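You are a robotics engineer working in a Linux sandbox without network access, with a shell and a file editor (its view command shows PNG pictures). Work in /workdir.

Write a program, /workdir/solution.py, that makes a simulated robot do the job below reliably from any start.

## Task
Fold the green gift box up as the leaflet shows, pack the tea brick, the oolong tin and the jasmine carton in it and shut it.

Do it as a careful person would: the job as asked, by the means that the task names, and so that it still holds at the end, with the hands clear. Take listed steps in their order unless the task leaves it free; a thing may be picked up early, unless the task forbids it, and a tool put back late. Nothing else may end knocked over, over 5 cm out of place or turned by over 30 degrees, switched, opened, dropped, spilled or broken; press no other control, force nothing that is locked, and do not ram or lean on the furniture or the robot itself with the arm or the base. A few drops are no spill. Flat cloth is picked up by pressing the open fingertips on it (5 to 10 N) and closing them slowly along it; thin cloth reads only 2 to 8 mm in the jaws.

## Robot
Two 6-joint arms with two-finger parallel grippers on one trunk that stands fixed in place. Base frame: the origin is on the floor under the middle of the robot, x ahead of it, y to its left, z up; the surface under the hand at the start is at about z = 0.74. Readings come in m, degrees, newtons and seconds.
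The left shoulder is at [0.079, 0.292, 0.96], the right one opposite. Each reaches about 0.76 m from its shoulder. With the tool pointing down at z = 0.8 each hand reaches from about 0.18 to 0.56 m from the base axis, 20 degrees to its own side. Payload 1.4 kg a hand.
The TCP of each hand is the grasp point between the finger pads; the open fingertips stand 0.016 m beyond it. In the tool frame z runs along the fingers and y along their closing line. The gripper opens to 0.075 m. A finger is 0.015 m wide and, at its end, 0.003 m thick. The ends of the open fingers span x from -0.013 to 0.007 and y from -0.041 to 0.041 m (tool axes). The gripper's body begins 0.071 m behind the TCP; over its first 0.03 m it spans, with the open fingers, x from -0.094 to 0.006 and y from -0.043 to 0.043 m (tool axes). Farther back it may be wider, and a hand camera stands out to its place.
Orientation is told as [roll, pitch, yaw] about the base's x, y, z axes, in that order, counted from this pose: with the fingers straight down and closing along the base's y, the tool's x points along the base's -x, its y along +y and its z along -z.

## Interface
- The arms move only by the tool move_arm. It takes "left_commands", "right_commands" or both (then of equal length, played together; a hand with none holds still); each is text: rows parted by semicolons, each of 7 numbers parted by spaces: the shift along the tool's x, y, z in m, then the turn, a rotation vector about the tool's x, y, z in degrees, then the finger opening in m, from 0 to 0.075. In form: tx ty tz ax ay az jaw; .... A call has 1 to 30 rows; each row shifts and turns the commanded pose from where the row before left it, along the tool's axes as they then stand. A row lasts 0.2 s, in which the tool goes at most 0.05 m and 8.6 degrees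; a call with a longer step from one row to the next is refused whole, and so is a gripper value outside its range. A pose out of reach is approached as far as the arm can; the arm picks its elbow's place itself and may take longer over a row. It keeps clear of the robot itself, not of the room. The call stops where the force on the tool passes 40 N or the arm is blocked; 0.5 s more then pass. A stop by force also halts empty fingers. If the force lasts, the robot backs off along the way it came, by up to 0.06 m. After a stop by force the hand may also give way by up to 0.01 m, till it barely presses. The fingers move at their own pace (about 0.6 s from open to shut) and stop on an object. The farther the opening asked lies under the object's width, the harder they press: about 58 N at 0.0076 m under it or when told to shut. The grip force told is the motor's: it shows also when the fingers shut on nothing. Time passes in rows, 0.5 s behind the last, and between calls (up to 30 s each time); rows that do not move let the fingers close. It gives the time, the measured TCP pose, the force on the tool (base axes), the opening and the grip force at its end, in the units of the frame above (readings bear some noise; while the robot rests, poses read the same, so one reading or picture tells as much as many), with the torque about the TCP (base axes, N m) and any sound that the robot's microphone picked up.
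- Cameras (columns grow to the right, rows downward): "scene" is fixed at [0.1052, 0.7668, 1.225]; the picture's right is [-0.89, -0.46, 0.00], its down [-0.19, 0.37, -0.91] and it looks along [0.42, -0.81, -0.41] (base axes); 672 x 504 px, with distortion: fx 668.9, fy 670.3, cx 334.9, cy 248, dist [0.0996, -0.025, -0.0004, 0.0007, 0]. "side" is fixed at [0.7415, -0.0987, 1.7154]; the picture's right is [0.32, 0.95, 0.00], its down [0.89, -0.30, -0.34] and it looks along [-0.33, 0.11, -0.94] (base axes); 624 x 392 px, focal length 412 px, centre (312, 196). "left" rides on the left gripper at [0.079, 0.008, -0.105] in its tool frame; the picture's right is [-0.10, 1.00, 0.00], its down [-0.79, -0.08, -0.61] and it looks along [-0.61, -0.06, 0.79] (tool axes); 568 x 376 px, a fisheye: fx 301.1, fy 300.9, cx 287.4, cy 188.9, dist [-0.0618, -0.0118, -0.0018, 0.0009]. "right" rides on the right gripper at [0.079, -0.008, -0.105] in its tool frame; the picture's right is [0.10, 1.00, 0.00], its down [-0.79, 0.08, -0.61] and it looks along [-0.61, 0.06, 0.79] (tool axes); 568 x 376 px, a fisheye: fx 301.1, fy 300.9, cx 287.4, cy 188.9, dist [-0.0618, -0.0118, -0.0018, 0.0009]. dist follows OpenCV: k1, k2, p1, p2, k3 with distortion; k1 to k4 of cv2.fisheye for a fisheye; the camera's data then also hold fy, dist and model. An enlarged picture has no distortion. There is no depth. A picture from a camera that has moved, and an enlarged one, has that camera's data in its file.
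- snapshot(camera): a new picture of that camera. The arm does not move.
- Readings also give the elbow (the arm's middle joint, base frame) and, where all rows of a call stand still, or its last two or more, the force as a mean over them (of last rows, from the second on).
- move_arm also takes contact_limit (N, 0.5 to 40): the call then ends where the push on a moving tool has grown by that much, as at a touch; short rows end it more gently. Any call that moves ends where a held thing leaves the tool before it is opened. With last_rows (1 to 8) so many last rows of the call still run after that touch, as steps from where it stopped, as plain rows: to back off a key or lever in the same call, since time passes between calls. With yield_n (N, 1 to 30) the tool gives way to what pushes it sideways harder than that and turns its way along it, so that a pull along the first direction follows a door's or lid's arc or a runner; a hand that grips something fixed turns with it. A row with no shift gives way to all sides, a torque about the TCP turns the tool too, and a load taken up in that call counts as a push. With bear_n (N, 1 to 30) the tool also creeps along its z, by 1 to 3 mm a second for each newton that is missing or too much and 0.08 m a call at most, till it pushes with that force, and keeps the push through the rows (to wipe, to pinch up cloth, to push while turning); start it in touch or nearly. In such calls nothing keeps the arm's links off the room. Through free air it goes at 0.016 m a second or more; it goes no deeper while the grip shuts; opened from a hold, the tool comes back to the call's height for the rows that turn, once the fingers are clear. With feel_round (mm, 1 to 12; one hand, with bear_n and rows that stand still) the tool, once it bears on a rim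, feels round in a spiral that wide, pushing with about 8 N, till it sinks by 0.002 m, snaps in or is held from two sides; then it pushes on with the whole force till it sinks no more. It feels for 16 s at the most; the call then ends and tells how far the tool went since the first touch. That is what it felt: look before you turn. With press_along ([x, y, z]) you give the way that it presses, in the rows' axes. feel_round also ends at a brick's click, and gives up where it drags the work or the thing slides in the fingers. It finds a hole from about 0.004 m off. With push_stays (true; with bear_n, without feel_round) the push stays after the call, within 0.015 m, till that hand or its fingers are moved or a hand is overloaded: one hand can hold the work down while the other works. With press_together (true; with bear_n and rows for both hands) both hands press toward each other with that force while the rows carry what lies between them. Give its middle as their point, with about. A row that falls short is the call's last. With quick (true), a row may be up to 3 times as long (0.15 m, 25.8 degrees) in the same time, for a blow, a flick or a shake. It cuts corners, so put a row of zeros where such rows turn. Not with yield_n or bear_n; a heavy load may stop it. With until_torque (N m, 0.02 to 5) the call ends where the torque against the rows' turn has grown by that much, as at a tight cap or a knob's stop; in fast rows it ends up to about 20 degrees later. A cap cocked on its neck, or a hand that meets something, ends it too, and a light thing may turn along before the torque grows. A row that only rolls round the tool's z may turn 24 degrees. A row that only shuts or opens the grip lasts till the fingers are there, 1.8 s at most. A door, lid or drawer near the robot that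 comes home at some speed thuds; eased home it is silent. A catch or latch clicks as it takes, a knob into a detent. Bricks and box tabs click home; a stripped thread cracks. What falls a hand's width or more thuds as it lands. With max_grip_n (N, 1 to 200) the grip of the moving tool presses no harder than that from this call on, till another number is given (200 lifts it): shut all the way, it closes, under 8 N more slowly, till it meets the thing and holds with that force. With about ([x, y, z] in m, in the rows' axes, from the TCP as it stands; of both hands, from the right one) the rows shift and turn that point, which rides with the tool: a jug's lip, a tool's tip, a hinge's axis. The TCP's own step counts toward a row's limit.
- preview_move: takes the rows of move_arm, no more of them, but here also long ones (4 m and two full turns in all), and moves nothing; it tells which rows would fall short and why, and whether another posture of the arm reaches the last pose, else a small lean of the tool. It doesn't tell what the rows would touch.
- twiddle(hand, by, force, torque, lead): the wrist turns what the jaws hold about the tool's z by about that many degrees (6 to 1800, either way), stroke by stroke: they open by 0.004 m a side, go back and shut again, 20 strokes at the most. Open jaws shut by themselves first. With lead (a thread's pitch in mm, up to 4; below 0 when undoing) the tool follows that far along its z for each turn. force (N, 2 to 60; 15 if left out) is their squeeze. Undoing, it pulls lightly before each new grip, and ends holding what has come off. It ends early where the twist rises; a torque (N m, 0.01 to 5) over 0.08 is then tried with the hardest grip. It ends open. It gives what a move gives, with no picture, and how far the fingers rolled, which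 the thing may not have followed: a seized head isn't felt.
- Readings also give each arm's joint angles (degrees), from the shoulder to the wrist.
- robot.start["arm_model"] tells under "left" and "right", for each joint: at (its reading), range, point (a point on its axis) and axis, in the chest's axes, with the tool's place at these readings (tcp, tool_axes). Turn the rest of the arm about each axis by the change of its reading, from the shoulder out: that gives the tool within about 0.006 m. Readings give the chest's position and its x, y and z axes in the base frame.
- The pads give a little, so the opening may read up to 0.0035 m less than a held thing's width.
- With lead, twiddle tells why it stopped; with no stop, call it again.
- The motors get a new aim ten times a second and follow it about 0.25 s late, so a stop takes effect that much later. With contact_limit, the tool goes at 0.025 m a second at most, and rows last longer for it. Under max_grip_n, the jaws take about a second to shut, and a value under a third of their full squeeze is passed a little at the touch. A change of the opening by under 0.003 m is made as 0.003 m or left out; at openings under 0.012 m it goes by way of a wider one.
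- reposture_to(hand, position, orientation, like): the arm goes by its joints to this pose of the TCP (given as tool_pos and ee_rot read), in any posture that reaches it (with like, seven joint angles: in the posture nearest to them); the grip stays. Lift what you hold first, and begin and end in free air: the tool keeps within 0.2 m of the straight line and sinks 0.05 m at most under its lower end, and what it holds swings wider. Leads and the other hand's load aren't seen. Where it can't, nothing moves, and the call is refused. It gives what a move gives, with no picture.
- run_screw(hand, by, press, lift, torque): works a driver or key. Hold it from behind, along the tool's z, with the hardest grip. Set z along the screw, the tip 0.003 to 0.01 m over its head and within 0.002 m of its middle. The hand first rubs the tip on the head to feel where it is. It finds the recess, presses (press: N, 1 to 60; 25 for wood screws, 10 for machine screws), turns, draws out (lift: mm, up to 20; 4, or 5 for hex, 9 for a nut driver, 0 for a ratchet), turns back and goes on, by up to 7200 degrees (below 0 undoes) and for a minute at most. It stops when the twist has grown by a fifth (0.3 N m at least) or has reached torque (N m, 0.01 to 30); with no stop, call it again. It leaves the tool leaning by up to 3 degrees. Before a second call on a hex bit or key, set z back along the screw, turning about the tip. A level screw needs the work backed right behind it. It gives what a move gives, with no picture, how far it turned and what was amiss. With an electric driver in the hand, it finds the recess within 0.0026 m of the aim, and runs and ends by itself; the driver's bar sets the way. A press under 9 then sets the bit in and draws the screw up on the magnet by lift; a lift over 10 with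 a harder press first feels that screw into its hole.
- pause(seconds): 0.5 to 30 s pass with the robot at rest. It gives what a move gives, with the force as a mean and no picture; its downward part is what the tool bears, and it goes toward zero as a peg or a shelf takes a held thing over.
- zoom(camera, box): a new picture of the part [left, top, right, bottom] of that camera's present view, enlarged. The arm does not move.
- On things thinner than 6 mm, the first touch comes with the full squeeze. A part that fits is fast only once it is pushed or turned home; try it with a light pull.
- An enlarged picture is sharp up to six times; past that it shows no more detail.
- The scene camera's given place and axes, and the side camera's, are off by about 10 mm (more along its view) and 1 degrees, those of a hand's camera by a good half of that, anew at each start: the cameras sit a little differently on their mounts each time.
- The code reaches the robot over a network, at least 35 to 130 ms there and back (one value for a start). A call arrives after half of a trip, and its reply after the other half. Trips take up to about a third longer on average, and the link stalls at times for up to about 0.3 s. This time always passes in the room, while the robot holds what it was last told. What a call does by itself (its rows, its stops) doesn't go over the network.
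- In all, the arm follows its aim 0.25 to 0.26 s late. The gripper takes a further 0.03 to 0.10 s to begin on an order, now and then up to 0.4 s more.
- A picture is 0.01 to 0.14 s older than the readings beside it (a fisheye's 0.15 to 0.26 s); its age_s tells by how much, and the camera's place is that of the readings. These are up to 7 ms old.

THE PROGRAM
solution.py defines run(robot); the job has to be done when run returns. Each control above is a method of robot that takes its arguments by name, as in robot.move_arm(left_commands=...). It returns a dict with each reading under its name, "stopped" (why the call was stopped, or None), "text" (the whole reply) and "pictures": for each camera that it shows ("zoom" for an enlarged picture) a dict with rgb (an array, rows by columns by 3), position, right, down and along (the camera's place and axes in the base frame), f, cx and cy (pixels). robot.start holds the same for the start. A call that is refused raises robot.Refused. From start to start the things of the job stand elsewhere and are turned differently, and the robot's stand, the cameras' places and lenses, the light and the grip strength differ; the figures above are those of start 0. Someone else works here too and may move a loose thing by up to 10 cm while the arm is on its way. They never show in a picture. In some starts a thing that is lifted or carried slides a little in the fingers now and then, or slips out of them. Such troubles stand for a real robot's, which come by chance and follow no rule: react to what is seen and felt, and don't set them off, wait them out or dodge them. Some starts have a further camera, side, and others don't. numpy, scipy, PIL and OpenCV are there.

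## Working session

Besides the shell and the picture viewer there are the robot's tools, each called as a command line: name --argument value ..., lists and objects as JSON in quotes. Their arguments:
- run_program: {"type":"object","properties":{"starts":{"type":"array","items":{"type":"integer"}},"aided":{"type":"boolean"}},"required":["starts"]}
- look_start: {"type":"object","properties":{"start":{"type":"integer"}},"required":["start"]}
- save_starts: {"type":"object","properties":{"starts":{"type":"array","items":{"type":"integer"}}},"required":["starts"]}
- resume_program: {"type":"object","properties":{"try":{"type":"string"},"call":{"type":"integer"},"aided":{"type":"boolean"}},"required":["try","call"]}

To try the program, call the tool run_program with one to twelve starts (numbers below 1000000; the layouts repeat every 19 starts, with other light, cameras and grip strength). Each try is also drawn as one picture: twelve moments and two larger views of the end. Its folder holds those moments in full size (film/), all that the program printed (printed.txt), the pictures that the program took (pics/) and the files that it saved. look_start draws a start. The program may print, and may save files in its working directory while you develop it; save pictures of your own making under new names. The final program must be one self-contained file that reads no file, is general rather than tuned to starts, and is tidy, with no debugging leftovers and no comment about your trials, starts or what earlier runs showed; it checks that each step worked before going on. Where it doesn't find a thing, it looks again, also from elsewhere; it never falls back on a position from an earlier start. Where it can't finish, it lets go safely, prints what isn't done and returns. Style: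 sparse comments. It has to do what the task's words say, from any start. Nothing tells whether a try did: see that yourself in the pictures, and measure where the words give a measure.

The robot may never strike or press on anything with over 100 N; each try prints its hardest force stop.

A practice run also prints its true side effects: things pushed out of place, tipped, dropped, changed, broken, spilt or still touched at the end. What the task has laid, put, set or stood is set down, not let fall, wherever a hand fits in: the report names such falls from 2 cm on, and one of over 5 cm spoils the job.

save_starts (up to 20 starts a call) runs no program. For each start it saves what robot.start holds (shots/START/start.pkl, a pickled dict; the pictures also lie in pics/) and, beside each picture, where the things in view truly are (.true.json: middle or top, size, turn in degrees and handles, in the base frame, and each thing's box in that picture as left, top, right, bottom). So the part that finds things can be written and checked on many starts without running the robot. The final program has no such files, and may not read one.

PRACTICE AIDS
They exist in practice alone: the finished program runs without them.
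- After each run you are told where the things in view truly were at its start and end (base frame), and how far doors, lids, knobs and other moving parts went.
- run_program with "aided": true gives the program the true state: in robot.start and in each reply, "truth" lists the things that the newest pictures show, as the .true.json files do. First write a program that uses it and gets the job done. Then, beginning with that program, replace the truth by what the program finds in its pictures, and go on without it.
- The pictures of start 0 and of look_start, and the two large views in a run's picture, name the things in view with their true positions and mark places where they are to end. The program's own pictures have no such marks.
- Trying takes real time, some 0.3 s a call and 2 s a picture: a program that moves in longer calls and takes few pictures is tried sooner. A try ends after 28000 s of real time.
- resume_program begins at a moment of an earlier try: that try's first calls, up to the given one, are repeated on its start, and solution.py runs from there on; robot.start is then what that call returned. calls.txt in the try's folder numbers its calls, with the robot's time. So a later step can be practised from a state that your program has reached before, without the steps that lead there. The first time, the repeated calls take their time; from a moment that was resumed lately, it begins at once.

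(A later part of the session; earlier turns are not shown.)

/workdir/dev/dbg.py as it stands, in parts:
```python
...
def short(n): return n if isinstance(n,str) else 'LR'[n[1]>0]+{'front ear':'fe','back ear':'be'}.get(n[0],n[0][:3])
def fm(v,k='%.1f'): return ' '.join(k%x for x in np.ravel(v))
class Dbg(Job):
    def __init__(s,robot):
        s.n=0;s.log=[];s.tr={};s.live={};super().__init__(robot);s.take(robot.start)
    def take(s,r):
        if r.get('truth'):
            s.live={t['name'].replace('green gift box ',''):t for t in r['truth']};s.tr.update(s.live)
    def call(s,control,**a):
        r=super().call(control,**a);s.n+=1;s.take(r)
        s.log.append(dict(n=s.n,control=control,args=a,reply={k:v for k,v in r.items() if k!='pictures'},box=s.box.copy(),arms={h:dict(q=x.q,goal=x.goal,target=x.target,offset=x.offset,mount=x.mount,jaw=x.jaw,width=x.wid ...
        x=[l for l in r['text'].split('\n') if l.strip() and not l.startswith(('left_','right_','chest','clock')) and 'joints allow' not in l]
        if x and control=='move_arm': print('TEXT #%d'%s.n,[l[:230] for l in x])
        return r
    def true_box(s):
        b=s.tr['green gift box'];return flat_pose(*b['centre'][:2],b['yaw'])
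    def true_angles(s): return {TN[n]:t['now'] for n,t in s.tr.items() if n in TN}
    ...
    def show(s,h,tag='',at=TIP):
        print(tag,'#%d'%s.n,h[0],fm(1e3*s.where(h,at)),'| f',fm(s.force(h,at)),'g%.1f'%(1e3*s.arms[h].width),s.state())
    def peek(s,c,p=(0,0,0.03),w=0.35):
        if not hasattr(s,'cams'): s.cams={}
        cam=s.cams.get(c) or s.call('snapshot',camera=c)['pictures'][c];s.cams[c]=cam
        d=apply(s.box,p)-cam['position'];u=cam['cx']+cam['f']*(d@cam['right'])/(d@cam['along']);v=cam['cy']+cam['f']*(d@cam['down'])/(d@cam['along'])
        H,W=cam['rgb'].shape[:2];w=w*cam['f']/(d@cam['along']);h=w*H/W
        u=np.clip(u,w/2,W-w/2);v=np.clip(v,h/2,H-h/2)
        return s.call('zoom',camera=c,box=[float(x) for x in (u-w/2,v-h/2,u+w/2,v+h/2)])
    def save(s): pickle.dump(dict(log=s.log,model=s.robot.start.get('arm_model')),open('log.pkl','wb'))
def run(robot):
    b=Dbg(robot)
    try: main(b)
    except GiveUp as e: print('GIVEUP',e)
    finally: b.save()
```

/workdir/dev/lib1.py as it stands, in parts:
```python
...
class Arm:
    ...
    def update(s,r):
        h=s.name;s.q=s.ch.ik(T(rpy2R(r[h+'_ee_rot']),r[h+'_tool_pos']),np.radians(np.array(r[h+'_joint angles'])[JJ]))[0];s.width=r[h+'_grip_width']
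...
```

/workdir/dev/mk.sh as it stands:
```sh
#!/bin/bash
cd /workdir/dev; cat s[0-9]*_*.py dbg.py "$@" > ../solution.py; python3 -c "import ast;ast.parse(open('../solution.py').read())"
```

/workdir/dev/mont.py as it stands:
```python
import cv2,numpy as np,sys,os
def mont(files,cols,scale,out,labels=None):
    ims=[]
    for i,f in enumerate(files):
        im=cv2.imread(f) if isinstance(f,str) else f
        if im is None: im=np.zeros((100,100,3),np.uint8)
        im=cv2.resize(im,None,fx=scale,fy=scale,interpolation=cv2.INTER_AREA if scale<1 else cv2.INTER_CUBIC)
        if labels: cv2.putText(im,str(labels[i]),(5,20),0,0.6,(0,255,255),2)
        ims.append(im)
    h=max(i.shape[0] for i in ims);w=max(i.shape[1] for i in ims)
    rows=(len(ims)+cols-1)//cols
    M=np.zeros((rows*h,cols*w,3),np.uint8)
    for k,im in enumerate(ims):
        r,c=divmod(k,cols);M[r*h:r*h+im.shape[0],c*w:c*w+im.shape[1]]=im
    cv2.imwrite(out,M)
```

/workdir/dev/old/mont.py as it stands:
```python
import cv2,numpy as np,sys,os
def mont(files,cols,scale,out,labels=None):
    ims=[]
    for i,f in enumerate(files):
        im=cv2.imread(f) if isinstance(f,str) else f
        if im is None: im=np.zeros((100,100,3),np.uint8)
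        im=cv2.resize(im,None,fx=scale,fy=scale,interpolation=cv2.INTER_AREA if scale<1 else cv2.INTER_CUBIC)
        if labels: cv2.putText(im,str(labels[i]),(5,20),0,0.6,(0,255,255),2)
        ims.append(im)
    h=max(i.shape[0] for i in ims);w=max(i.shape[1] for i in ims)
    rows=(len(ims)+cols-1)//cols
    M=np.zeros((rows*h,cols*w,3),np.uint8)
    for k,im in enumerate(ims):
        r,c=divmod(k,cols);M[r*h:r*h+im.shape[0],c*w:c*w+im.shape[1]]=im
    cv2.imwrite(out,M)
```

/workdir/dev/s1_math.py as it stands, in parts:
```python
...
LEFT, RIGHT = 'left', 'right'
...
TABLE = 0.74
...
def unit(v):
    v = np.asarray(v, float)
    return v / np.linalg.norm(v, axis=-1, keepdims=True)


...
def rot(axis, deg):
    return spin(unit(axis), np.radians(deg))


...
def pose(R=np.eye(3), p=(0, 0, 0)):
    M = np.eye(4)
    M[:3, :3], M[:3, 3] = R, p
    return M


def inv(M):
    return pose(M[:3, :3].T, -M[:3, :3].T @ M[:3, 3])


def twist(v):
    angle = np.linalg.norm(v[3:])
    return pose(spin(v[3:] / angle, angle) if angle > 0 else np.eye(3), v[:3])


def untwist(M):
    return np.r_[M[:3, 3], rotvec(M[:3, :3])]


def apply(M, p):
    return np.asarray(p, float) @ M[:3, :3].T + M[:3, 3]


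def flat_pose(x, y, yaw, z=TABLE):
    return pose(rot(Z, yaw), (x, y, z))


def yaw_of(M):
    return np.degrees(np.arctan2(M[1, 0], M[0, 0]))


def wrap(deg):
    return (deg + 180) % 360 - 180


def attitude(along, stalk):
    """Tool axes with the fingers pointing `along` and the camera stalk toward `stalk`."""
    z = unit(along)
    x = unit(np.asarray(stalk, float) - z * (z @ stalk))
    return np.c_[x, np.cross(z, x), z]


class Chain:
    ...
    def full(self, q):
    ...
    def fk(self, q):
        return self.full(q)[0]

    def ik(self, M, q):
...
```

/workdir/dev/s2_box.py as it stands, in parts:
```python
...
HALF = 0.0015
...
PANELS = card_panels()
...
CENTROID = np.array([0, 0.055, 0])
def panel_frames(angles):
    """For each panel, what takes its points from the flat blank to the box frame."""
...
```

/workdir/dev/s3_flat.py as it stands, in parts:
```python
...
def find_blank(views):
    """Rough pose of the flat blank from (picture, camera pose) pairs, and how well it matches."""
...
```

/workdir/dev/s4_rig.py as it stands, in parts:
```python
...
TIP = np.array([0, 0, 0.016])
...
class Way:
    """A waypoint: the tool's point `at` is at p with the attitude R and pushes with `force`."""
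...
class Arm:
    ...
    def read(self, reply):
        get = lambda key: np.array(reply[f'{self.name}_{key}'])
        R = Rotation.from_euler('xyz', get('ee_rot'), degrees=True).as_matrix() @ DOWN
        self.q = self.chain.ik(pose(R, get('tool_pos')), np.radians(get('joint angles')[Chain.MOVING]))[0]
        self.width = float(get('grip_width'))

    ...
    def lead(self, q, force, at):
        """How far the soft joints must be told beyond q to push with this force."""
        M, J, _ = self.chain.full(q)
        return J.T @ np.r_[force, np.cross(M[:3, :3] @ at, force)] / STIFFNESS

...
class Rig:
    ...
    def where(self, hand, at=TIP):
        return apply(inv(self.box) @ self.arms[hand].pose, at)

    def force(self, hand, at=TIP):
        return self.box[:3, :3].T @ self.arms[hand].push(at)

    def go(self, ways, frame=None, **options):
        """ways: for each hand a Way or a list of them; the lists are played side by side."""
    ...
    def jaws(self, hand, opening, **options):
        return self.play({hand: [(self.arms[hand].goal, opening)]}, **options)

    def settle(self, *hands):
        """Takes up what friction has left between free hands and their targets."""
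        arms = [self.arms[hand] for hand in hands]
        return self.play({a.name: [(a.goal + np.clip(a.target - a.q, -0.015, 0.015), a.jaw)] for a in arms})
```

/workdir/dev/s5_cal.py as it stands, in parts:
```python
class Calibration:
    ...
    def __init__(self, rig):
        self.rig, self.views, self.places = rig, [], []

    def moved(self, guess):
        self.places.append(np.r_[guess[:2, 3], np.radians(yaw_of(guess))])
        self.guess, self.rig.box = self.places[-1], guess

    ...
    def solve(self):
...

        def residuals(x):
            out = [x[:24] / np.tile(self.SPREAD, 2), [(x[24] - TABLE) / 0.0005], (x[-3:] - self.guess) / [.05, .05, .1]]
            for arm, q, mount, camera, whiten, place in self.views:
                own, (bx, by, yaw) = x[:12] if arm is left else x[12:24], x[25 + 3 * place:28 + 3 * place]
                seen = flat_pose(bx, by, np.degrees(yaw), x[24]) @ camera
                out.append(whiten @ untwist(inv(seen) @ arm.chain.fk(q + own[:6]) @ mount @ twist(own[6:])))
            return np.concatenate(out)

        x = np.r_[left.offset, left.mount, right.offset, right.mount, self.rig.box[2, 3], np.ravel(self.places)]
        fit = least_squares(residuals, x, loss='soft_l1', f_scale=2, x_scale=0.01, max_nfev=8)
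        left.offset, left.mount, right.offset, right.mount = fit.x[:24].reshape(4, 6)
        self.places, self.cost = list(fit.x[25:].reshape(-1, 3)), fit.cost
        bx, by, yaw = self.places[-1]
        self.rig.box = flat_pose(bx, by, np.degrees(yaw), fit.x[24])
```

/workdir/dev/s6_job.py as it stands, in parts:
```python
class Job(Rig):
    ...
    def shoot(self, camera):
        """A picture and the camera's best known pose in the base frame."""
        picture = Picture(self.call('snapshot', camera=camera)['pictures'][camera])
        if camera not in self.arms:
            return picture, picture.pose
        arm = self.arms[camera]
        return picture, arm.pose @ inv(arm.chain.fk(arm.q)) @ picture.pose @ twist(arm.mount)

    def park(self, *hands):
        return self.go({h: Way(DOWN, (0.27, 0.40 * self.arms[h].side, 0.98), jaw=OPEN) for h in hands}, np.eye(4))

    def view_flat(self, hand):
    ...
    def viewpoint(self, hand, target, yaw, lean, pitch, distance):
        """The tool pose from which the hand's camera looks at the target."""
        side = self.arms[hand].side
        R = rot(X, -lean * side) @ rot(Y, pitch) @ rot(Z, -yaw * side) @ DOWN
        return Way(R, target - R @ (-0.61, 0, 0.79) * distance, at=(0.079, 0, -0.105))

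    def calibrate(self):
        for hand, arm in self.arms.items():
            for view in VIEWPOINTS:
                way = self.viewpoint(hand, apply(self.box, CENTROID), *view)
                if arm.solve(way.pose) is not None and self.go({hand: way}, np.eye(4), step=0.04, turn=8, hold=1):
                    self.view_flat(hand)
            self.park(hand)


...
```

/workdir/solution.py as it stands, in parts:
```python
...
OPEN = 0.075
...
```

```bash
cd /workdir/dev; cat > off.py <<'E'
# offline: solution parts + collision model
import glob,pickle,json,os,sys
for f in sorted(glob.glob('/workdir/dev/s[0-9]*_*.py')): exec(open(f).read())
exec(open('/workdir/dev/dbg.py').read())
from scipy.spatial import cKDTree,ConvexHull
from mont import mont
def load(f):
    p=json.load(open(f[:-4]+'.json'));p['rgb']=cv2.imread(f)[...,::-1].copy();return p
def rundir(n=None):
    return sorted(glob.glob('/workdir/runs/*'),key=lambda s:int(os.path.basename(s).split('_')[0]))[-1] if n is None else glob.glob(f'/workdir/runs/{n:03d}_*')[0]
def pics(n,kind=''): return sorted(glob.glob(rundir(n)+f'/pics/*{kind}.png'),key=lambda s:int(os.path.basename(s).split('_')[0]))
def getlog(n=None): return pickle.load(open(rundir(n)+'/log.pkl','rb'))
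def start(i): return pickle.load(open(f'/workdir/shots/{i}/start.pkl','rb'))
def hullpts(V,d=0.005):
    V=np.array(V,float);H=ConvexHull(V);out=[]
    for s in H.simplices:
        a,b,c=V[s];n=int(max(np.linalg.norm(b-a),np.linalg.norm(c-a),np.linalg.norm(c-b))/d)+1
        out+=[a+(b-a)*i/n+(c-a)*j/n for i in range(n+1) for j in range(n+1-i)]
    out=np.array(out);_,k=np.unique(np.round(out/(d*0.5)).astype(int),axis=0,return_index=True)
    return np.r_[out[k],V]
def cyl(a,b,r,d=0.008):
    a,b=np.array(a,float),np.array(b,float);z=unit(b-a);x=unit(np.cross(z,[.3,.5,.8]));y=np.cross(z,x);t=np.arange(0,6.283,d/r)
    ring=np.outer(np.cos(t),x)+np.outer(np.sin(t),y)
    return np.concatenate([p+ring*r for p in np.linspace(a,b,int(np.linalg.norm(b-a)/d)+2)]+[p+ring[::2]*r*k for p in (a,b) for k in (.3,.65)])
def box3(x,y,z): return [(a,b,c) for a in x for b in y for c in z]
TH=lambda z:np.interp(16-z,[0,26,60,71],[2.4,6.5,21,22])
def fing(poly): return hullpts([(x/1e3,y/1e3,z/1e3) for x,z in poly for y in (0,TH(z))],0.003)
FING=np.r_[fing([(5.5,16),(-6,16),(-38,-10),(6,-10)]),fing([(6,-10),(-38,-10),(-60,-27),(-60,-55),(7,-55)]),fing([(-60,-27),(-94,-39),(-94,-55),(-60,-55)])]
BODY=np.r_[hullpts(box3((-.094,.006),(-.043,.043),(-.055,-.082)),.007),cyl((-.044,0,-.082),(-.044,0,-.195),.029),cyl((-.02,0,-.118),(.08,0,-.118),.005,.005),
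   hullpts(np.array(box3((-.012,.012),(-.012,.012),(-.012,.012)))@rot(Y,38).T+(.087,0,-.116),.006)]
def handpts(M,jaw): return apply(M,np.r_[FING+(0,jaw/2,0),FING*(1,-1,1)-(0,jaw/2,0),BODY])
def armpts(ch,q,jaw):
    M,J,P=ch.full(q);A=J[3:].T;c=apply(M,(-.044,0,-.165));up=unit(P[3]-c);f=unit(P[3]-P[2]);n=np.cross(f,A[3]);
    return np.r_[handpts(M,jaw),cyl(c+A[4]*np.sign(A[4]@(P[4]-c))*0.028,c+A[4]*np.sign(A[4]@(P[4]-c))*0.068,.031),cyl(c+unit(P[4]-c)*.045,P[3]+unit(P[4]-c)*.02,.025),
        cyl(P[3]-A[3]*.036,P[3]+A[3]*.036,.032),cyl(P[2]+n*.045,P[3],.033,.012),cyl(P[1],P[2],.04,.015)]
def paneldist(P,ang):
    "P in box frame -> {panel: signed distance}"
    F=panel_frames(ang);out={}
    for n,(_,_,_,poly) in PANELS.items():
        Q=apply(inv(F[n]),P);dz=np.abs(Q[:,2]-HALF)-HALF;k=dz<0.03
        if not k.any(): continue
        Q=Q[k,:2];a=poly.astype(float);e=np.roll(a,-1,0)-a;t=np.clip(((Q[:,None]-a)*e).sum(2)/(e*e).sum(1),0,1)
        d=np.linalg.norm(Q[:,None]-a-t[...,None]*e,axis=2).min(1)
        y0,y1=a[:,1],(a+e)[:,1];cr=((y0>Q[:,1:])!=(y1>Q[:,1:]))&(Q[:,:1]<a[:,0]+e[:,0]*(Q[:,1:]-y0)/np.where(e[:,1]==0,1,e[:,1]))
        d=np.where(cr.sum(1)%2==1,-d,d);z=dz[k]
        out[n]=np.where((d<0)&(z<0),np.maximum(d,z),np.hypot(np.maximum(d,0),np.maximum(z,0))).min()
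    return out
def trunkdist(P):
    d=np.maximum(np.abs(P-(0.06,0,0.875))-(0.09,0.37,0.025),0);return np.linalg.norm(d,axis=1).min()
S8=start(8);ARMS={h:Arm(h,S8) for h in (LEFT,RIGHT)}
def check(B,ways,ang={},tag='',near=0.006,quiet=False):
    pts={};o=[];res={}
    for h,w in ways.items():
        a=ARMS[h];q,miss=a.chain.ik(B@w.pose,a.target)
        if miss>1e-3: q,miss=a.chain.ik(B@w.pose,a.chain.rest)
        if miss>1e-3: o.append(f'{h[0]} UNREACH {miss*1e3:.0f} q {fm(np.degrees(q),"%.0f")}');res[h]=None;continue
        a.target=q;P=pts[h]=armpts(a.chain,q,w.jaw or 0);mar=np.degrees(np.minimum(q-a.chain.limits[:,0],a.chain.limits[:,1]-q))
        nb=len(FING)*2;D=paneldist(apply(inv(B),P[:nb+len(BODY)]),ang);tr=trunkdist(P[:-200]);zb=P[nb:,2].min()-TABLE
        res[h]=dict(q=q,mar=mar,D=D,trunk=tr,zb=zb,zf=P[:nb,2].min()-TABLE)
        o.append(f'{h[0]} q {fm(np.degrees(q),"%.0f")} mar {mar.min():.0f} trunk {tr*1e3:.0f} z {res[h]["zf"]*1e3:.0f}/{zb*1e3:.0f} xmax {P[:,0].max():.2f} '+' '.join(f'{short(n)}:{d*1e3:.0f}' for n,d in D.items() if d<near))
    if len(pts)==2: res['gap']=cKDTree(pts[LEFT]).query(pts[RIGHT][::3])[0].min();o.append('gap %.0f'%(1e3*res['gap']))
    if not quiet: print(tag,' | '.join(o))
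    return res
def draw(B,ways,ang,eye=(-.3,-.35,.3),size=420):
    e=np.array(eye);z=unit(np.array([0,0.02,.05])-e);x=unit(np.cross(z,Z));C=pose(np.c_[x,np.cross(z,x),z],e);im=np.full((size,size,3),235,np.uint8);items=[]
    pr=lambda P:(lambda Q:(Q[:,:2]/Q[:,2:]*size*1.3+size/2,Q[:,2]))(apply(inv(C),P));F=panel_frames(ang)
    for n,(_,_,_,poly) in PANELS.items():
        g=np.stack(np.meshgrid(np.arange(poly[:,0].min(),poly[:,0].max(),.0012),np.arange(poly[:,1].min(),poly[:,1].max(),.0012)),-1).reshape(-1,2)
        d=np.array([cv2.pointPolygonTest(poly,(float(a),float(b)),True) for a,b in g]);g=g[d>=0];d=d[d>=0]
        uv,dep=pr(apply(F[n],np.c_[g,np.full(len(g),HALF)]));sh=90+110*abs(F[n][:3,2]@unit([.3,-.5,.8]))
        items+=[(b,tuple(a.astype(int)),(60,sh,60) if dd>.0012 else (0,40,0)) for a,b,dd in zip(uv,dep,d)]
    for h,w in ways.items():
        a=ARMS[h];q,_=a.chain.ik(B@w.pose,a.target);uv,dep=pr(apply(inv(B),armpts(a.chain,q,w.jaw or 0)))
        items+=[(b,tuple(a.astype(int)),(200,60,60) if h==LEFT else (60,60,200)) for a,b in zip(uv,dep) if b>0.05]
    for _,p,c in sorted(items,key=lambda t:-t[0]): cv2.circle(im,p,1,c,-1)
    return im
E
cat > t3.py <<'E'
from off import *
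# known refusals / successes
B=flat_pose(.427,.009,-89)
def RR(t): t=np.radians(t);return attitude([0,np.sin(t),-np.cos(t)],X)
def fw(t,p): R=RR(t);return Way(R,p,jaw=.075,at=(0,-np.sign(R[1,1])*.0375,.016))
check(B,{LEFT:Way(attitude([.6,-.2,-1],-X),(.0054,.046,.003)),RIGHT:fw(28,(.04,-.12,.06))},tag='refused(edge)')
check(B,{LEFT:Way(attitude([.6,-.2,-1],-X),(.0054,.046,.003)),RIGHT:fw(20,(.04,-.11,.0))},tag='ok')
check(B,{LEFT:Way(attitude([.8,-.2,-1],-X),(-.036,.028,.003)),RIGHT:fw(20,(.03,-.11,.0))},tag='ok')
# free-space tracking error
L=getlog(17)['log'];E=[];D=[]
for a,b in zip(L,L[1:]):
    for h in (LEFT,RIGHT):
        if b['control']=='move_arm' and h+'_commands' in b['args']:
            print(h[0],fm(np.degrees(b['arms'][h]['q']-b['arms'][h]['goal']),'%5.2f'),'|',fm(np.sign(b['arms'][h]['goal']-a['arms'][h]['goal']),'%2.0f'))
E
python3 t3.py
```

```text
refused(edge) l q 28 65 57 51 58 -56 mar 37 trunk 24 z -0/52 xmax 0.58 base:-1 back:5 | r q 58 27 112 25 113 -36 mar 63 trunk 42 z 59/120 xmax 0.38  | gap 75
ok l q 28 65 57 51 58 -56 mar 37 trunk 24 z -0/52 xmax 0.58 base:-1 back:5 | r q 54 39 108 21 106 -39 mar 67 trunk 35 z -1/65 xmax 0.39 front:-1 | gap 57
ok l q 22 54 80 38 51 -60 mar 49 trunk 28 z -1/38 xmax 0.56 base:-1 | r q 54 40 105 23 106 -38 mar 65 trunk 34 z -1/65 xmax 0.39 front:-1 | gap 40
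l  0.09 -0.41  0.22 -0.05  0.37 -0.11 |  1  1  1 -1 -1  1
l -0.21  0.27  0.05 -0.15 -0.15  0.01 |  1 -1 -1  1  1 -1
l -0.05  0.23  0.37 -0.34  0.46 -0.25 | -1 -1 -1  1 -1  1
r -0.05 -0.30  0.28 -0.22  0.04  0.10 |  1  1  1 -1 -1 -1
r  0.33 -0.85  0.75 -0.66 -0.18  0.05 |  1  1 -1  1  1  1
r -0.10  0.16  0.16 -0.33 -0.31 -0.16 |  1 -1 -1  1  1  1
r  0.12 -0.45  0.15 -0.17 -0.07  0.20 | -1  1 -1  1  1 -1
r  0.01  0.41 -0.22  0.58 -0.16  0.13 |  1 -1  1 -1  1 -1
r  0.17  0.21 -0.33  0.57  0.26  0.11 | -1 -1  1 -1 -1 -1
r  0.49 -0.32  0.75 -0.49 -0.15  0.22 | -1 -1 -1  1  1  1
```

```bash
cd /workdir/dev; python3 - <<'E'
s=open('off.py').read()
s=s.replace("a.target=q;P=pts[h]=armpts(a.chain,q,w.jaw or 0);mar=np.degrees(np.minimum(q-a.chain.limits[:,0],a.chain.limits[:,1]-q))",
"a.target=q;P=armpts(a.chain,q,w.jaw or 0);qc=q+a.lead(q,B[:3,:3]@w.force,w.at);pts[h]=np.r_[P,armpts(a.chain,qc,w.jaw or 0)] if w.force.any() else P;mar=np.degrees(np.minimum(qc-a.chain.limits[:,0],a.chain.limits[:,1]-qc))")
s=s.replace("tr=trunkdist(P[:-200])","tr=trunkdist(pts[h][np.linalg.norm(pts[h][:,:2]-(.07,.3*a.side),axis=1)>.11])")
open('off.py','w').write(s)
s=open('s5_cal.py').read()
a=s.index("        def residuals(x):");s=s[:a]+'''        def residuals(x):
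            out = []
            for arm, q, mount, camera, whiten, place in self.views:
                own, (bx, by, yaw) = x[:12] if arm is left else x[12:24], x[25 + 3 * place:28 + 3 * place]
                seen = flat_pose(bx, by, np.degrees(yaw), x[24]) @ camera
                out.append(whiten @ untwist(inv(seen) @ arm.chain.fk(q + own[:6]) @ mount @ twist(own[6:])))
            return np.concatenate(out)

        x = np.r_[left.offset, left.mount, right.offset, right.mount, self.rig.box[2, 3], np.ravel(self.places)]
        prior = np.r_[np.zeros(24), TABLE, np.ravel(self.guesses)]
        firm = np.r_[self.SPREAD, self.SPREAD, 0.0005, [0.05, 0.05, 0.1] * len(self.places)] ** -2
        for _ in range(2):
            r = residuals(x)
            J = np.array([residuals(x + d) - r for d in np.eye(len(x)) * 1e-6]).T / 1e-6
            weight = np.ones(len(r))
            for _ in range(8):
                step = -np.linalg.solve(J.T @ (J * weight[:, None]) + np.diag(firm), J.T @ (weight * r) + firm * (x - prior))
                self.misfit = ((r + J @ step).reshape(-1, 6) ** 2).mean(1)
                weight = np.repeat(1 / (1 + self.misfit / 4), 6)
            x = x + step
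        left.offset, left.mount, right.offset, right.mount = x[:24].reshape(4, 6)
        self.places = list(x[25:].reshape(-1, 3))
        bx, by, yaw = self.places[-1]
        self.rig.box = flat_pose(bx, by, np.degrees(yaw), x[24])


'''
s=s.replace("self.rig, self.views, self.places = rig, [], []","self.rig, self.views, self.places, self.guesses = rig, [], [], []")
s=s.replace("        self.guess, self.rig.box = self.places[-1], guess","        self.guesses.append(self.places[-1])\n        self.rig.box = guess")
open('s5_cal.py','w').write(s)
s=open('s6_job.py').read()
a=s.index("    def calibrate(self):");s=s[:a]+'''    def calibrate(self, count):
        for hand, arm in self.arms.items():
            done = 0
            for view in VIEWPOINTS:
                for pull in (0, 0.06, 0.12):
                    way = self.viewpoint(hand, apply(self.box, CENTROID) + pull * arm.side * Y, *view)
                    if arm.solve(way.pose) is not None and way.pose[0, 3] > 0.2:
                        done += self.go({hand: way}, np.eye(4), step=0.04, turn=8, hold=1) and self.view_flat(hand) > 200
                        break
                if done == count:
                    break
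            self.park(hand)

    def finger(self, hand, p, force=(0, 0, 0), lean=25):
        """Shut fingers that point down at p (base frame), leaning to their own side."""
        return Way(attitude((0.15, -self.arms[hand].side * np.tan(np.radians(lean)), -1), -X), p, force, jaw=0)

    def slide_blank(self, goal):
        """One stroke of two fingertips that takes the flat blank toward the goal."""
        start, turn = self.box, wrap(yaw_of(goal) - yaw_of(self.box))
        share = 1 / np.ceil(abs(turn) / 46 + 1e-6)
        first, last = apply(start, CENTROID), apply(goal, CENTROID)
        track = [pose(rot(Z, yaw_of(start) + turn * u), first + (last - first) * u) @ pose(p=-CENTROID)
                 for u in np.linspace(0, share, 6)]
        spots = np.array([apply(M, SPOTS) for M in track])
        off = np.abs(spots[..., 0] - 0.39).max(0)
        apart = (spots[:, :, None, 1] - spots[:, None, :, 1]).min(0)
        pair = np.unravel_index(np.argmax(np.minimum(apart, 0.24) - 0.2 * apart - 1.2 * np.maximum(off[:, None], off)), apart.shape)
        down, drag = {}, {}
        for hand, k in zip((LEFT, RIGHT), pair):
            line = spots[:, k]
            down[hand] = [self.finger(hand, line[0] + 0.06 * Z), self.finger(hand, line[0] + 0.012 * Z)]
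            drag[hand] = [self.finger(hand, line[0], -5 * Z)]
            drag[hand] += [self.finger(hand, b, unit(b - a) * 2.5 - 5 * Z) for a, b in zip(line, line[1:])]
        world = np.eye(4)
        self.go(down, world)
        self.go({hand: ways[0] for hand, ways in drag.items()}, world, step=0.01)
        before = np.array([apply(arm.pose, TIP) for arm in self.arms.values()])
        self.go(drag, world, step=0.012)
        after = np.array([apply(arm.pose, TIP) for arm in self.arms.values()])
        self.go({hand: [self.finger(hand, p + 0.002 * Z), self.finger(hand, p + 0.06 * Z)]
                 for hand, p in zip(self.arms, after)}, world, step=0.015)
        a, b = before[1] - before[0], after[1] - after[0]
        R = rot(Z, np.degrees(np.arctan2(b[1], b[0]) - np.arctan2(a[1], a[0])))
        self.calibration.moved(pose(R, (after.mean(0) - R @ before.mean(0)) * (1, 1, 0)) @ start)


SPOTS = np.array([(x, y, 0.003) for x, y in [(0, -.08), (0, 0), (0, .08), (0, .16), (0, .2), (0, .24)]]
                 + [(s * x, y, 0.003) for s in (-1, 1) for x, y in
                    [(.06, -.08), (.06, 0), (.06, .08), (.06, .14), (.06, .19), (.05, .24), (.12, -.025), (.12, .025), (.18, -.02), (.18, .02)]])
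VIEWPOINTS = [(20, 35, -5, .27), (60, 15, 0, .24), (125, 0, -15, .27), (80, -15, 0, .25), (40, -10, 20, .26),
              (-25, 0, 15, .28), (0, 10, 15, .24), (110, 15, -30, .33), (60, 30, -20, .3), (45, 25, -20, .35)]
'''
open('s6_job.py','w').write(s)
E
cat > x2.py <<'E'
def rep(b,t):
    T_=b.true_box();print(t,'#%d'%b.n,'est',fm(b.box[:3,3]*1e3),'%.1f'%yaw_of(b.box),'true',fm(T_[:2,3]*1e3),'%.0f'%yaw_of(T_),'misfit',fm(b.calibration.misfit))
def main(b):
    b.park(LEFT,RIGHT)
    B,score=find_blank([b.shoot('scene')])
    b.calibration.moved(B);b.calibrate(3);rep(b,'first')
    goal=flat_pose(0.38,0.0,180)
    for i in range(4):
        if np.linalg.norm((b.box-goal)[:2,3])<0.012 and abs(wrap(yaw_of(b.box)-180))<4: break
        b.slide_blank(goal);rep(b,'slid')
        b.park(LEFT,RIGHT);b.calibrate(1);rep(b,'seen')
    b.calibrate(7);rep(b,'cal')
    print('STATE',dict(box=b.box.round(5).tolist(),**{h:np.r_[a.offset,a.mount].round(5).tolist() for h,a in b.arms.items()}))
E
./mk.sh x2.py
```

```text
(no output)
```

run_program --starts '[1]' --aided true

```text
start 1: the program ran to its end; ended at 140 s after 68 calls; force stops 0; side effects: none; picture: runs/018_start1/film.png
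truly, at the start (base frame, m): green gift box middle [0.416, -0.169, 0.741], turned 175.0 degrees; tea brick middle [0.422, 0.198, 0.75], turned -94.0 degrees; green gift box inside top [0.415, -0.173, 0.743], turned 175.0 degrees; oolong tin middle [0.396, 0.279, 0.751], turned -149.0 degrees; jasmine carton middle [0.462, -0.5, 0.751], turned 97.0 degrees; green gift box right back ear middle [0.296, -0.241, 0.741], turned to 0.0 degrees (shut 90.0, open 0.0); green gift box right outer wall middle [0.294, -0.159, 0.741], turned to -0.0 degrees (shut 90.0, open 0.0); green gift box back wall middle [0.409, -0.252, 0.741], turned to -0.0 degrees (shut 90.0, open 0.0); green gift box right lid wing middle [0.299, -0.325, 0.741], turned to 0.0 degrees (shut 90.0, open 0.0); green gift box right wall top middle [0.261, -0.156, 0.741], turned to 0.0 degrees (shut 90.0, open 0.0); green gift box right inner wall middle [0.23, -0.153, 0.741], turned to 0.0 degrees (shut 90.0, open 0.0); green gift box lid middle [0.402, -0.333, 0.741], turned to -0.0 degrees (shut 90.0, open 0.0); green gift box right front ear middle [0.309, -0.078, 0.741], turned to -0.0 degrees (shut 90.0, open 0.0); green gift box front wall middle [0.423, -0.087, 0.741], turned to 0.0 degrees (shut 90.0, open 0.0); green gift box tuck flap middle [0.395, -0.41, 0.741], turned to -0.0 degrees (shut 90.0, open 0.0); green gift box left back ear middle [0.522, -0.26, 0.741], turned to 0.0 degrees (shut 90.0, open 0.0)
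truly, at the end (base frame, m): green gift box middle [0.387, -0.005, 0.742], turned -179.0 degrees; tea brick middle [0.422, 0.198, 0.75], turned -94.0 degrees; green gift box inside top [0.387, -0.009, 0.743], turned -179.0 degrees; oolong tin middle [0.396, 0.279, 0.751], turned -149.0 degrees; jasmine carton middle [0.462, -0.5, 0.751], turned 97.0 degrees; green gift box tuck flap middle [0.39, -0.247, 0.742], turned to 0.3 degrees (shut 90.0, open 0.0); green gift box right lid wing middle [0.285, -0.171, 0.742], turned to 0.2 degrees (shut 90.0, open 0.0); green gift box lid middle [0.389, -0.169, 0.741], turned to 0.0 degrees (shut 90.0, open 0.0); green gift box right back ear middle [0.274, -0.088, 0.742], turned to 0.1 degrees (shut 90.0, open 0.0); green gift box left lid wing middle [0.492, -0.169, 0.742], turned to 0.2 degrees (shut 90.0, open 0.0); green gift box back wall middle [0.388, -0.088, 0.742], turned to -0.0 degrees (shut 90.0, open 0.0); green gift box right front ear middle [0.272, 0.075, 0.742], turned to 0.0 degrees (shut 90.0, open 0.0); green gift box front wall middle [0.386, 0.078, 0.742], turned to 0.0 degrees (shut 90.0, open 0.0)
truly, parts that move: green gift box right back ear turns from 90 (shut) to 0 (open) degrees: 0 at the start, 0 to 0.1 on the way, 0.1 at the end; green gift box right outer wall turns from 90 (shut) to 0 (open) degrees: -0 at the start, -0 to 0.1 on the way, 0 at the end; green gift box back wall turns from 90 (shut) to 0 (open) degrees: -0 at the start, -0 to -0 on the way, -0 at the end; green gift box right lid wing turns from 90 (shut) to 0 (open) degrees: 0 at the start, 0 to 0.2 on the way, 0.2 at the end; green gift box right wall top turns from 90 (shut) to 0 (open) degrees: 0 at the start, 0 to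 0 on the way, -0 at the end; green gift box right inner wall turns from 90 (shut) to 0 (open) degrees: 0 at the start, 0 to 0 on the way, -0 at the end; green gift box lid turns from 90 (shut) to 0 (open) degrees: -0 at the start, -0 to -0 on the way, 0 at the end; green gift box right front ear turns from 90 (shut) to 0 (open) degrees: -0 at the start, -0 to -0 on the way, 0 at the end
first #16 est 411.3 -172.3 739.9 174.3 true 416.0 -169.0 175 misfit 0.4 0.7 0.9 0.1 0.2 0.1
slid #20 est 382.7 -3.8 739.9 179.9 true 392.0 -28.0 179 misfit 0.4 0.7 0.9 0.1 0.2 0.1
seen #27 est 388.2 -31.0 739.9 178.3 true 392.0 -28.0 179 misfit 0.7 1.4 1.1 0.8 0.0 0.1 0.7 0.6
slid #31 est 382.5 -1.4 739.9 -179.9 true 387.0 -5.0 -179 misfit 0.7 1.4 1.1 0.8 0.0 0.1 0.7 0.6
seen #38 est 383.7 -7.7 739.9 180.0 true 387.0 -5.0 -179 misfit 0.9 1.8 1.2 1.1 0.0 0.2 0.3 0.2 0.3 0.2
cal #68 est 385.6 -9.8 739.7 179.7 true 387.0 -5.0 -179 misfit 1.8 4.0 1.1 1.9 0.5 0.5 0.3 0.1 0.3 0.1 0.2 0.2 0.8 0.8 2.7 1.2 0.7 0.2 1.1 1.1 0.9 0.5 0.5 0.8
STATE {'box': [[-0.99999, -0.00471, 0.0, 0.38559], [0.00471, -0.99999, 0.0, -0.00979], [0.0, 0.0, 1.0, 0.73974], [0.0, 0.0, 0.0, 1.0]], 'left': [0.01436, 0.01064, 0.00242, -0.02626, 0.00492, -0.01566, -0.00174, 0.0021, -0.00225, -0.00748, -0.00263, -0.00024], 'right': [-0.00896, 0.00104, 0.00788, 0.00874, 0.02209, -0.00243, 0.00179, -0.00397, -0.00672, 0.01188, -0.00295, -0.00345]}
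```

```bash
cd /workdir/dev; cat > mk.sh <<'E'
#!/bin/bash
# mk.sh FILE [RUN CALL]
cd /workdir/dev; cat s[0-9]*_*.py dbg.py $1 > ../solution.py
if [ -n "$2" ]; then python3 - $2 $3 >> ../solution.py <<'P'
import sys,glob,pickle,base64,zlib
L=pickle.load(open(glob.glob('/workdir/runs/%03d_*'%int(sys.argv[1]))[0]+'/log.pkl','rb'));n=int(sys.argv[2])
e=[x for x in L['log'] if x['n']==n][0];r={}
for x in L['log']:
    if x['n']<=n: r.update(x['reply'])
r.pop('truth',None)
print('RESUME=pickle.loads(__import__("zlib").decompress(__import__("base64").b64decode(%r)))'%base64.b64encode(zlib.compress(pickle.dumps(dict(e=e,reply=r,model=L['model'])))).decode())
P
fi
python3 -c "import ast;ast.parse(open('../solution.py').read())"
E
python3 - <<'E'
s=open('dbg.py').read()
s=s.replace("""def run(robot):
    b=Dbg(robot)
""","""RESUME=None
class Proxy:
    def __init__(s,r,start): s._r=r;s.start=start
    def __getattr__(s,k): return getattr(s._r,k)
def run(robot):
    if RESUME: robot=Proxy(robot,{**RESUME['reply'],**robot.start,'arm_model':RESUME['model'],'chest position':[0,0,0.96]})
    b=Dbg(robot)
    if RESUME:
        e=RESUME['e'];b.n=e['n'];b.box=e['box'];b.__dict__.update(e.get('extra',{}))
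        for h,a in b.arms.items(): a.__dict__.update({k:v for k,v in e['arms'][h].items() if k not in ('q','width')})
""")
s=s.replace("box=s.box.copy(),arms=","box=s.box.copy(),extra={k:__import__('copy').deepcopy(getattr(s,k)) for k in KEEP if hasattr(s,k)},arms=")
s=s.replace("class Dbg(Job):","KEEP=['angles','fixed','home','items','reach']\nclass Dbg(Job):")
open('dbg.py','w').write(s)
E
cat > x3.py <<'E'
def lean(d,t,stalk):
    "fingers point down and toward d, t degrees off the vertical"
    t=np.radians(t);return attitude(np.sin(t)*unit(d)-np.cos(t)*Z,stalk)
def lower(R,d,jaw=OPEN): return TIP-Y*np.sign(R[:,1]@d)*jaw/2
HR=lean(-Y,35,X);HP=np.array([.025,.02,.003])
def edge(a,t,fr=0,ft=0,r=.0575,x=.025,fz=0):
    R=lean(Y,t,X);u=np.radians(a);e=np.array([0,-np.cos(u),np.sin(u)]);n=np.array([0,np.sin(u),np.cos(u)])
    return Way(R,np.array([x,-.054,HALF])+r*e-HALF*n,-fr*e+ft*n+fz*Z,OPEN,lower(lean(Y,0,X),Y))
def main(b):
    o=edge(0,0).at
    b.go({RIGHT:[Way(HR,HP+.08*Z,jaw=0),Way(HR,HP+.012*Z)],LEFT:Way(lean(Y,5,X),(.025,-.125,.06),at=o)})
    b.go({RIGHT:Way(HR,HP,-20*Z)},step=.01);b.show(RIGHT);b.call('snapshot',camera='scene')
    for t,f in ((12,10),(4,10),(-4,10),(4,16)):
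        b.go({LEFT:[Way(lean(Y,t,X),(.025,-.125,.02),at=o),edge(0,t,r=.068,fz=-3),edge(0,t,3,fz=-3)]},step=.008)
        b.go({LEFT:edge(0,t,f,fz=-3),RIGHT:Way(HR,HP,(0,-f*.6,-20))},step=.01);b.show(LEFT,'t%d f%d'%(t,f),o)
        for a,ft in ((0,0),(3,2),(7,3),(12,4),(18,4),(25,4),(35,4),(45,4)):
            b.go({LEFT:edge(a,t,f,ft)},step=.005);b.show(LEFT,'%d tilt %.1f'%(a,np.degrees(np.arcsin((b.box[:3,:3].T@b.arms[LEFT].pose[:3,2])[1]))),o)
            if np.linalg.norm(b.force(LEFT,o))<f/2: break
        b.go({LEFT:Way(lean(Y,t,X),(.025,-.125,.05),at=o),RIGHT:Way(HR,HP,-20*Z)},step=.02);b.show(LEFT,'out',o)
        if b.true_angles()['front']>8: break
    b.peek('scene')
E
cat > t4.py <<'E'
from off import *
exec(open('x3.py').read())
B=flat_pose(.38,0,180)
for a,t in ((0,12),(0,-4),(45,4)): check(B,{LEFT:edge(a,t,16,3),RIGHT:Way(HR,HP,(0,-9,-20))},{'front':a})
E
python3 t4.py; ./mk.sh x3.py 18 68; tail -2 ../runs/018_start1/calls.txt
```

```text
 l q 29 39 105 30 80 29 mar 63 trunk 101 z -0/68 xmax 0.47 front:0 | r q 27 42 112 8 59 32 mar 62 trunk 89 z 2/36 xmax 0.47 base:-1 | gap 1
 l q 35 47 93 43 93 35 mar 57 trunk 101 z -5/65 xmax 0.47 base:-1 front:-0 | r q 27 42 112 8 59 32 mar 62 trunk 89 z 2/36 xmax 0.47 base:-1 | gap 0
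 l q 34 39 94 44 87 34 mar 57 trunk 102 z 41/112 xmax 0.47 front:0 | r q 27 42 112 8 59 32 mar 62 trunk 89 z 2/36 xmax 0.47 base:-1 | gap 0
67 135.5 s snapshot
68 139.8 s move_arm
```

```bash
cd /workdir/dev; cat > x4.py <<'E'
def lean(d,t,stalk):
    t=np.radians(t);return attitude(np.sin(t)*unit(d)-np.cos(t)*Z,stalk)
def lower(R,d,jaw=OPEN): return TIP-Y*np.sign(R[:,1]@d)*jaw/2
X0=.03
def pinch(a,N,jaw=None,I=-.041,dz=0,w=None):
    u=np.radians(a);E=np.array([X0,-.054-.0575*np.cos(u),.0575*np.sin(u)]);P=np.array([X0,I,.003]);d=E-P
    R=lean(-Y,np.degrees(np.arctan2(d[2],-d[1])),X)
    return Way(R,P+dz*Z,-N*Z,jaw,lower(R,-Y,w or np.linalg.norm(d)))
def main(b):
    b.call('snapshot',camera='scene')
    for J,N in ((10,15),(20,22),(30,30)):
        b.go({LEFT:[pinch(0,0,OPEN,dz=.06,w=OPEN),pinch(0,0,OPEN,dz=.005,w=OPEN)]});b.settle(LEFT);b.show(LEFT,'over',pinch(0,0,w=OPEN).at)
        b.go({LEFT:pinch(0,N,w=OPEN)},step=.01);b.show(LEFT,'down',pinch(0,0,w=OPEN).at)
        b.jaws(LEFT,0.04,max_grip_n=J,hold=4);b.show(LEFT,'shut',pinch(0,0,w=b.arms[LEFT].width).at)
        for a in (4,8,12,18,25,35,45,55):
            b.go({LEFT:pinch(a,N)},step=.005,turn=3);b.show(LEFT,'%d tilt %.1f'%(a,np.degrees(np.arcsin((b.box[:3,:3].T@b.arms[LEFT].pose[:3,2])[1]))),pinch(0,0,w=b.arms[LEFT].width).at)
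            if b.arms[LEFT].width<.05: break
        b.peek('scene',(0,-.06,.02),.2)
        b.jaws(LEFT,OPEN,hold=2);b.show(LEFT,'open')
        b.go({LEFT:[pinch(a,0,OPEN),pinch(a,0,OPEN,dz=.06)]});b.show(LEFT,'out')
        if b.true_angles()['front']>8: break
E
cat > t4.py <<'E'
from off import *
exec(open('x4.py').read())
for B in (flat_pose(.385,-0.01,180),flat_pose(.38,0,-90)):
  for h in ARMS:
    for a in (0,30,55): check(B,{h:pinch(a,20,.07)},{'front':a})
E
python3 t4.py; ./mk.sh x4.py 18 68
```

```text
 l q 34 44 97 38 88 34 mar 51 trunk 89 z -0/71 xmax 0.47 base:-0 front:-0
 l q 42 59 69 68 106 44 mar 29 trunk 64 z 2/65 xmax 0.47 base:-1 front:0
 l UNREACH 94 q 48 94 2 88 118 57
 r q 48 67 51 63 92 48 mar 32 trunk 52 z -0/71 xmax 0.47 base:-0 front:-0
 r q 41 49 88 28 73 43 mar 59 trunk 86 z 2/65 xmax 0.47 base:-1 front:0
 r q 34 44 107 0 55 43 mar 64 trunk 80 z -1/47 xmax 0.47 base:-1 front:2
 l UNREACH 79 q 50 38 109 32 92 118
 l UNREACH 42 q 42 52 81 63 75 118
 l UNREACH 67 q 37 78 38 88 66 118
 r q 53 42 101 36 92 -37 mar 53 trunk 94 z -0/71 xmax 0.36 base:-0 front:-0
 r q 45 56 73 66 74 -47 mar 31 trunk 69 z 2/65 xmax 0.45 base:-1 front:0
 r UNREACH 102 q 39 92 7 88 64 -59
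```

resume_program --try "018_start1" --call 68 --aided true

```text
start 1: the program ran to its end; ended at 179 s after 23 calls; force stops 0; side effects: gift box front is still touched; picture: runs/019_start1/film.png
truly, at the start (base frame, m): green gift box middle [0.416, -0.169, 0.741], turned 175.0 degrees; tea brick middle [0.422, 0.198, 0.75], turned -94.0 degrees; green gift box inside top [0.415, -0.173, 0.743], turned 175.0 degrees; oolong tin middle [0.396, 0.279, 0.751], turned -149.0 degrees; jasmine carton middle [0.462, -0.5, 0.751], turned 97.0 degrees; green gift box right back ear middle [0.296, -0.241, 0.741], turned to 0.0 degrees (shut 90.0, open 0.0); green gift box right outer wall middle [0.294, -0.159, 0.741], turned to -0.0 degrees (shut 90.0, open 0.0); green gift box back wall middle [0.409, -0.252, 0.741], turned to -0.0 degrees (shut 90.0, open 0.0); green gift box right lid wing middle [0.299, -0.325, 0.741], turned to 0.0 degrees (shut 90.0, open 0.0); green gift box right wall top middle [0.261, -0.156, 0.741], turned to 0.0 degrees (shut 90.0, open 0.0); green gift box right inner wall middle [0.23, -0.153, 0.741], turned to 0.0 degrees (shut 90.0, open 0.0); green gift box lid middle [0.402, -0.333, 0.741], turned to -0.0 degrees (shut 90.0, open 0.0); green gift box right front ear middle [0.309, -0.078, 0.741], turned to -0.0 degrees (shut 90.0, open 0.0); green gift box front wall middle [0.423, -0.087, 0.741], turned to 0.0 degrees (shut 90.0, open 0.0); green gift box tuck flap middle [0.395, -0.41, 0.741], turned to -0.0 degrees (shut 90.0, open 0.0); green gift box left back ear middle [0.522, -0.26, 0.741], turned to 0.0 degrees (shut 90.0, open 0.0)
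truly, at the end (base frame, m): green gift box middle [0.387, -0.005, 0.741], turned -179.0 degrees; tea brick middle [0.422, 0.198, 0.75], turned -94.0 degrees; green gift box inside top [0.387, -0.009, 0.743], turned -179.0 degrees; oolong tin middle [0.396, 0.279, 0.751], turned -149.0 degrees; jasmine carton middle [0.462, -0.5, 0.751], turned 97.0 degrees; green gift box front wall middle [0.386, 0.074, 0.756], turned to 29.5 degrees (shut 90.0, open 0.0); green gift box right front ear middle [0.272, 0.071, 0.755], turned to 0.0 degrees (shut 90.0, open 0.0); green gift box right outer wall middle [0.265, -0.007, 0.742], turned to 0.9 degrees (shut 90.0, open 0.0); green gift box right wall top middle [0.232, -0.007, 0.742], turned to -0.0 degrees (shut 90.0, open 0.0); green gift box left front ear middle [0.499, 0.075, 0.755], turned to 0.2 degrees (shut 90.0, open 0.0); green gift box back wall middle [0.388, -0.088, 0.741], turned to -0.0 degrees (shut 90.0, open 0.0); green gift box right inner wall middle [0.2, -0.008, 0.743], turned to -0.0 degrees (shut 90.0, open 0.0); green gift box left outer wall middle [0.51, -0.003, 0.742], turned to 0.1 degrees (shut 90.0, open 0.0); green gift box right back ear middle [0.275, -0.088, 0.742], turned to 0.1 degrees (shut 90.0, open 0.0); green gift box left wall top middle [0.542, -0.003, 0.742], turned to -0.0 degrees (shut 90.0, open 0.0); green gift box left back ear middle [0.502, -0.085, 0.742], turned to 0.2 degrees (shut 90.0, open 0.0)
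truly, parts that move: green gift box right back ear turns from 90 (shut) to 0 (open) degrees: 0 at the start, 0 to 0.1 on the way, 0.1 at the end; green gift box right outer wall turns from 90 (shut) to 0 (open) degrees: -0 at the start, -0 to 0.9 on the way, 0.9 at the end; green gift box back wall turns from 90 (shut) to 0 (open) degrees: -0 at the start, -0.1 to -0 on the way, -0 at the end; green gift box right lid wing turns from 90 (shut) to 0 (open) degrees: 0 at the start, 0 to 0.2 on the way, 0.2 at the end; green gift box right wall top turns from 90 (shut) to 0 (open) degrees: 0 at the start, 0 to 0 on the way, -0 at the end; green gift box right inner wall turns from 90 (shut) to 0 (open) degrees: 0 at the start, 0 to 0 on the way, -0 at the end; green gift box lid turns from 90 (shut) to 0 (open) degrees: -0 at the start, -0 to -0 on the way, 0 at the end; green gift box right front ear turns from 90 (shut) to 0 (open) degrees: -0 at the start, -0 to -0 on the way, 0 at the end
over #71 l 32.6 -42.4 6.2 | f -0.1 0.5 -1.0 g74.9 BOX -1 -5 1 y1 t0 
down #72 l 33.3 -48.6 -3.8 | f 0.1 0.3 -12.8 g74.9 BOX -1 -5 -0 y1 t0 
shut #73 l 32.9 -55.0 -3.5 | f 0.0 -0.6 -12.8 g57.8 BOX -1 -6 1 y1 t0 
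4 tilt -1.8 #74 l 33.5 -54.0 -3.4 | f 0.1 -0.6 -12.5 g57.8 BOX -1 -6 -0 y1 t0 front=4
8 tilt -5.2 #75 l 33.5 -54.0 -3.3 | f -0.1 -0.4 -12.5 g57.8 BOX -1 -6 -0 y1 t0 front=7
12 tilt -8.5 #76 l 33.5 -53.6 -2.8 | f -0.2 -0.3 -12.6 g57.8 BOX -1 -6 -0 y1 t0 front=10
18 tilt -13.3 #77 l 31.3 -60.3 -2.6 | f -0.1 -0.6 -11.5 g40.3 BOX -2 -7 1 y1 t0 
open #80 l 32.7 -93.3 7.6 | f 0.3 -0.2 -13.4 g74.5 BOX -2 -7 1 y1 t0 
out #81 l 30.4 -79.0 66.4 | f 0.0 0.5 1.9 g74.9 BOX -1 -3 1 y1 t0 
over #83 l 30.1 -41.0 7.3 | f 0.1 0.4 -0.8 g74.9 BOX -1 -3 1 y1 t0 
down #84 l 33.1 -48.6 -4.4 | f 0.2 -0.1 -19.5 g74.9 BOX -1 -3 -0 y1 t0 
shut #85 l 32.8 -52.2 -4.6 | f -0.0 -1.1 -19.2 g61.2 BOX -1 -5 -0 y1 t0 
4 tilt -1.9 #86 l 32.9 -54.2 -3.8 | f 0.1 -0.8 -19.5 g58.5 BOX -1 -5 -0 y1 t0 front=4
8 tilt -5.3 #87 l 33.5 -55.9 -4.2 | f 0.0 -0.9 -19.1 g55.9 BOX -1 -5 -0 y1 t0 front=7
12 tilt -8.6 #88 l 34.0 -55.8 -3.7 | f -0.0 -0.8 -19.1 g55.1 BOX -1 -5 -0 y1 t0 front=10
18 tilt -13.2 #89 l 33.8 -55.2 -3.2 | f 0.0 -0.7 -18.8 g54.7 BOX -1 -5 -0 y1 t0 front=15
25 tilt -18.7 #90 l 33.7 -54.8 -3.0 | f -0.2 -0.5 -18.7 g54.7 BOX -1 -5 -0 y1 t0 front=20
35 tilt -27.5 #91 l 33.9 -54.2 -2.2 | f -0.5 0.1 -18.9 g54.0 BOX -1 -5 -0 y1 t0 front=30
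GIVEUP the left hand cannot reach a pose that it needs
```

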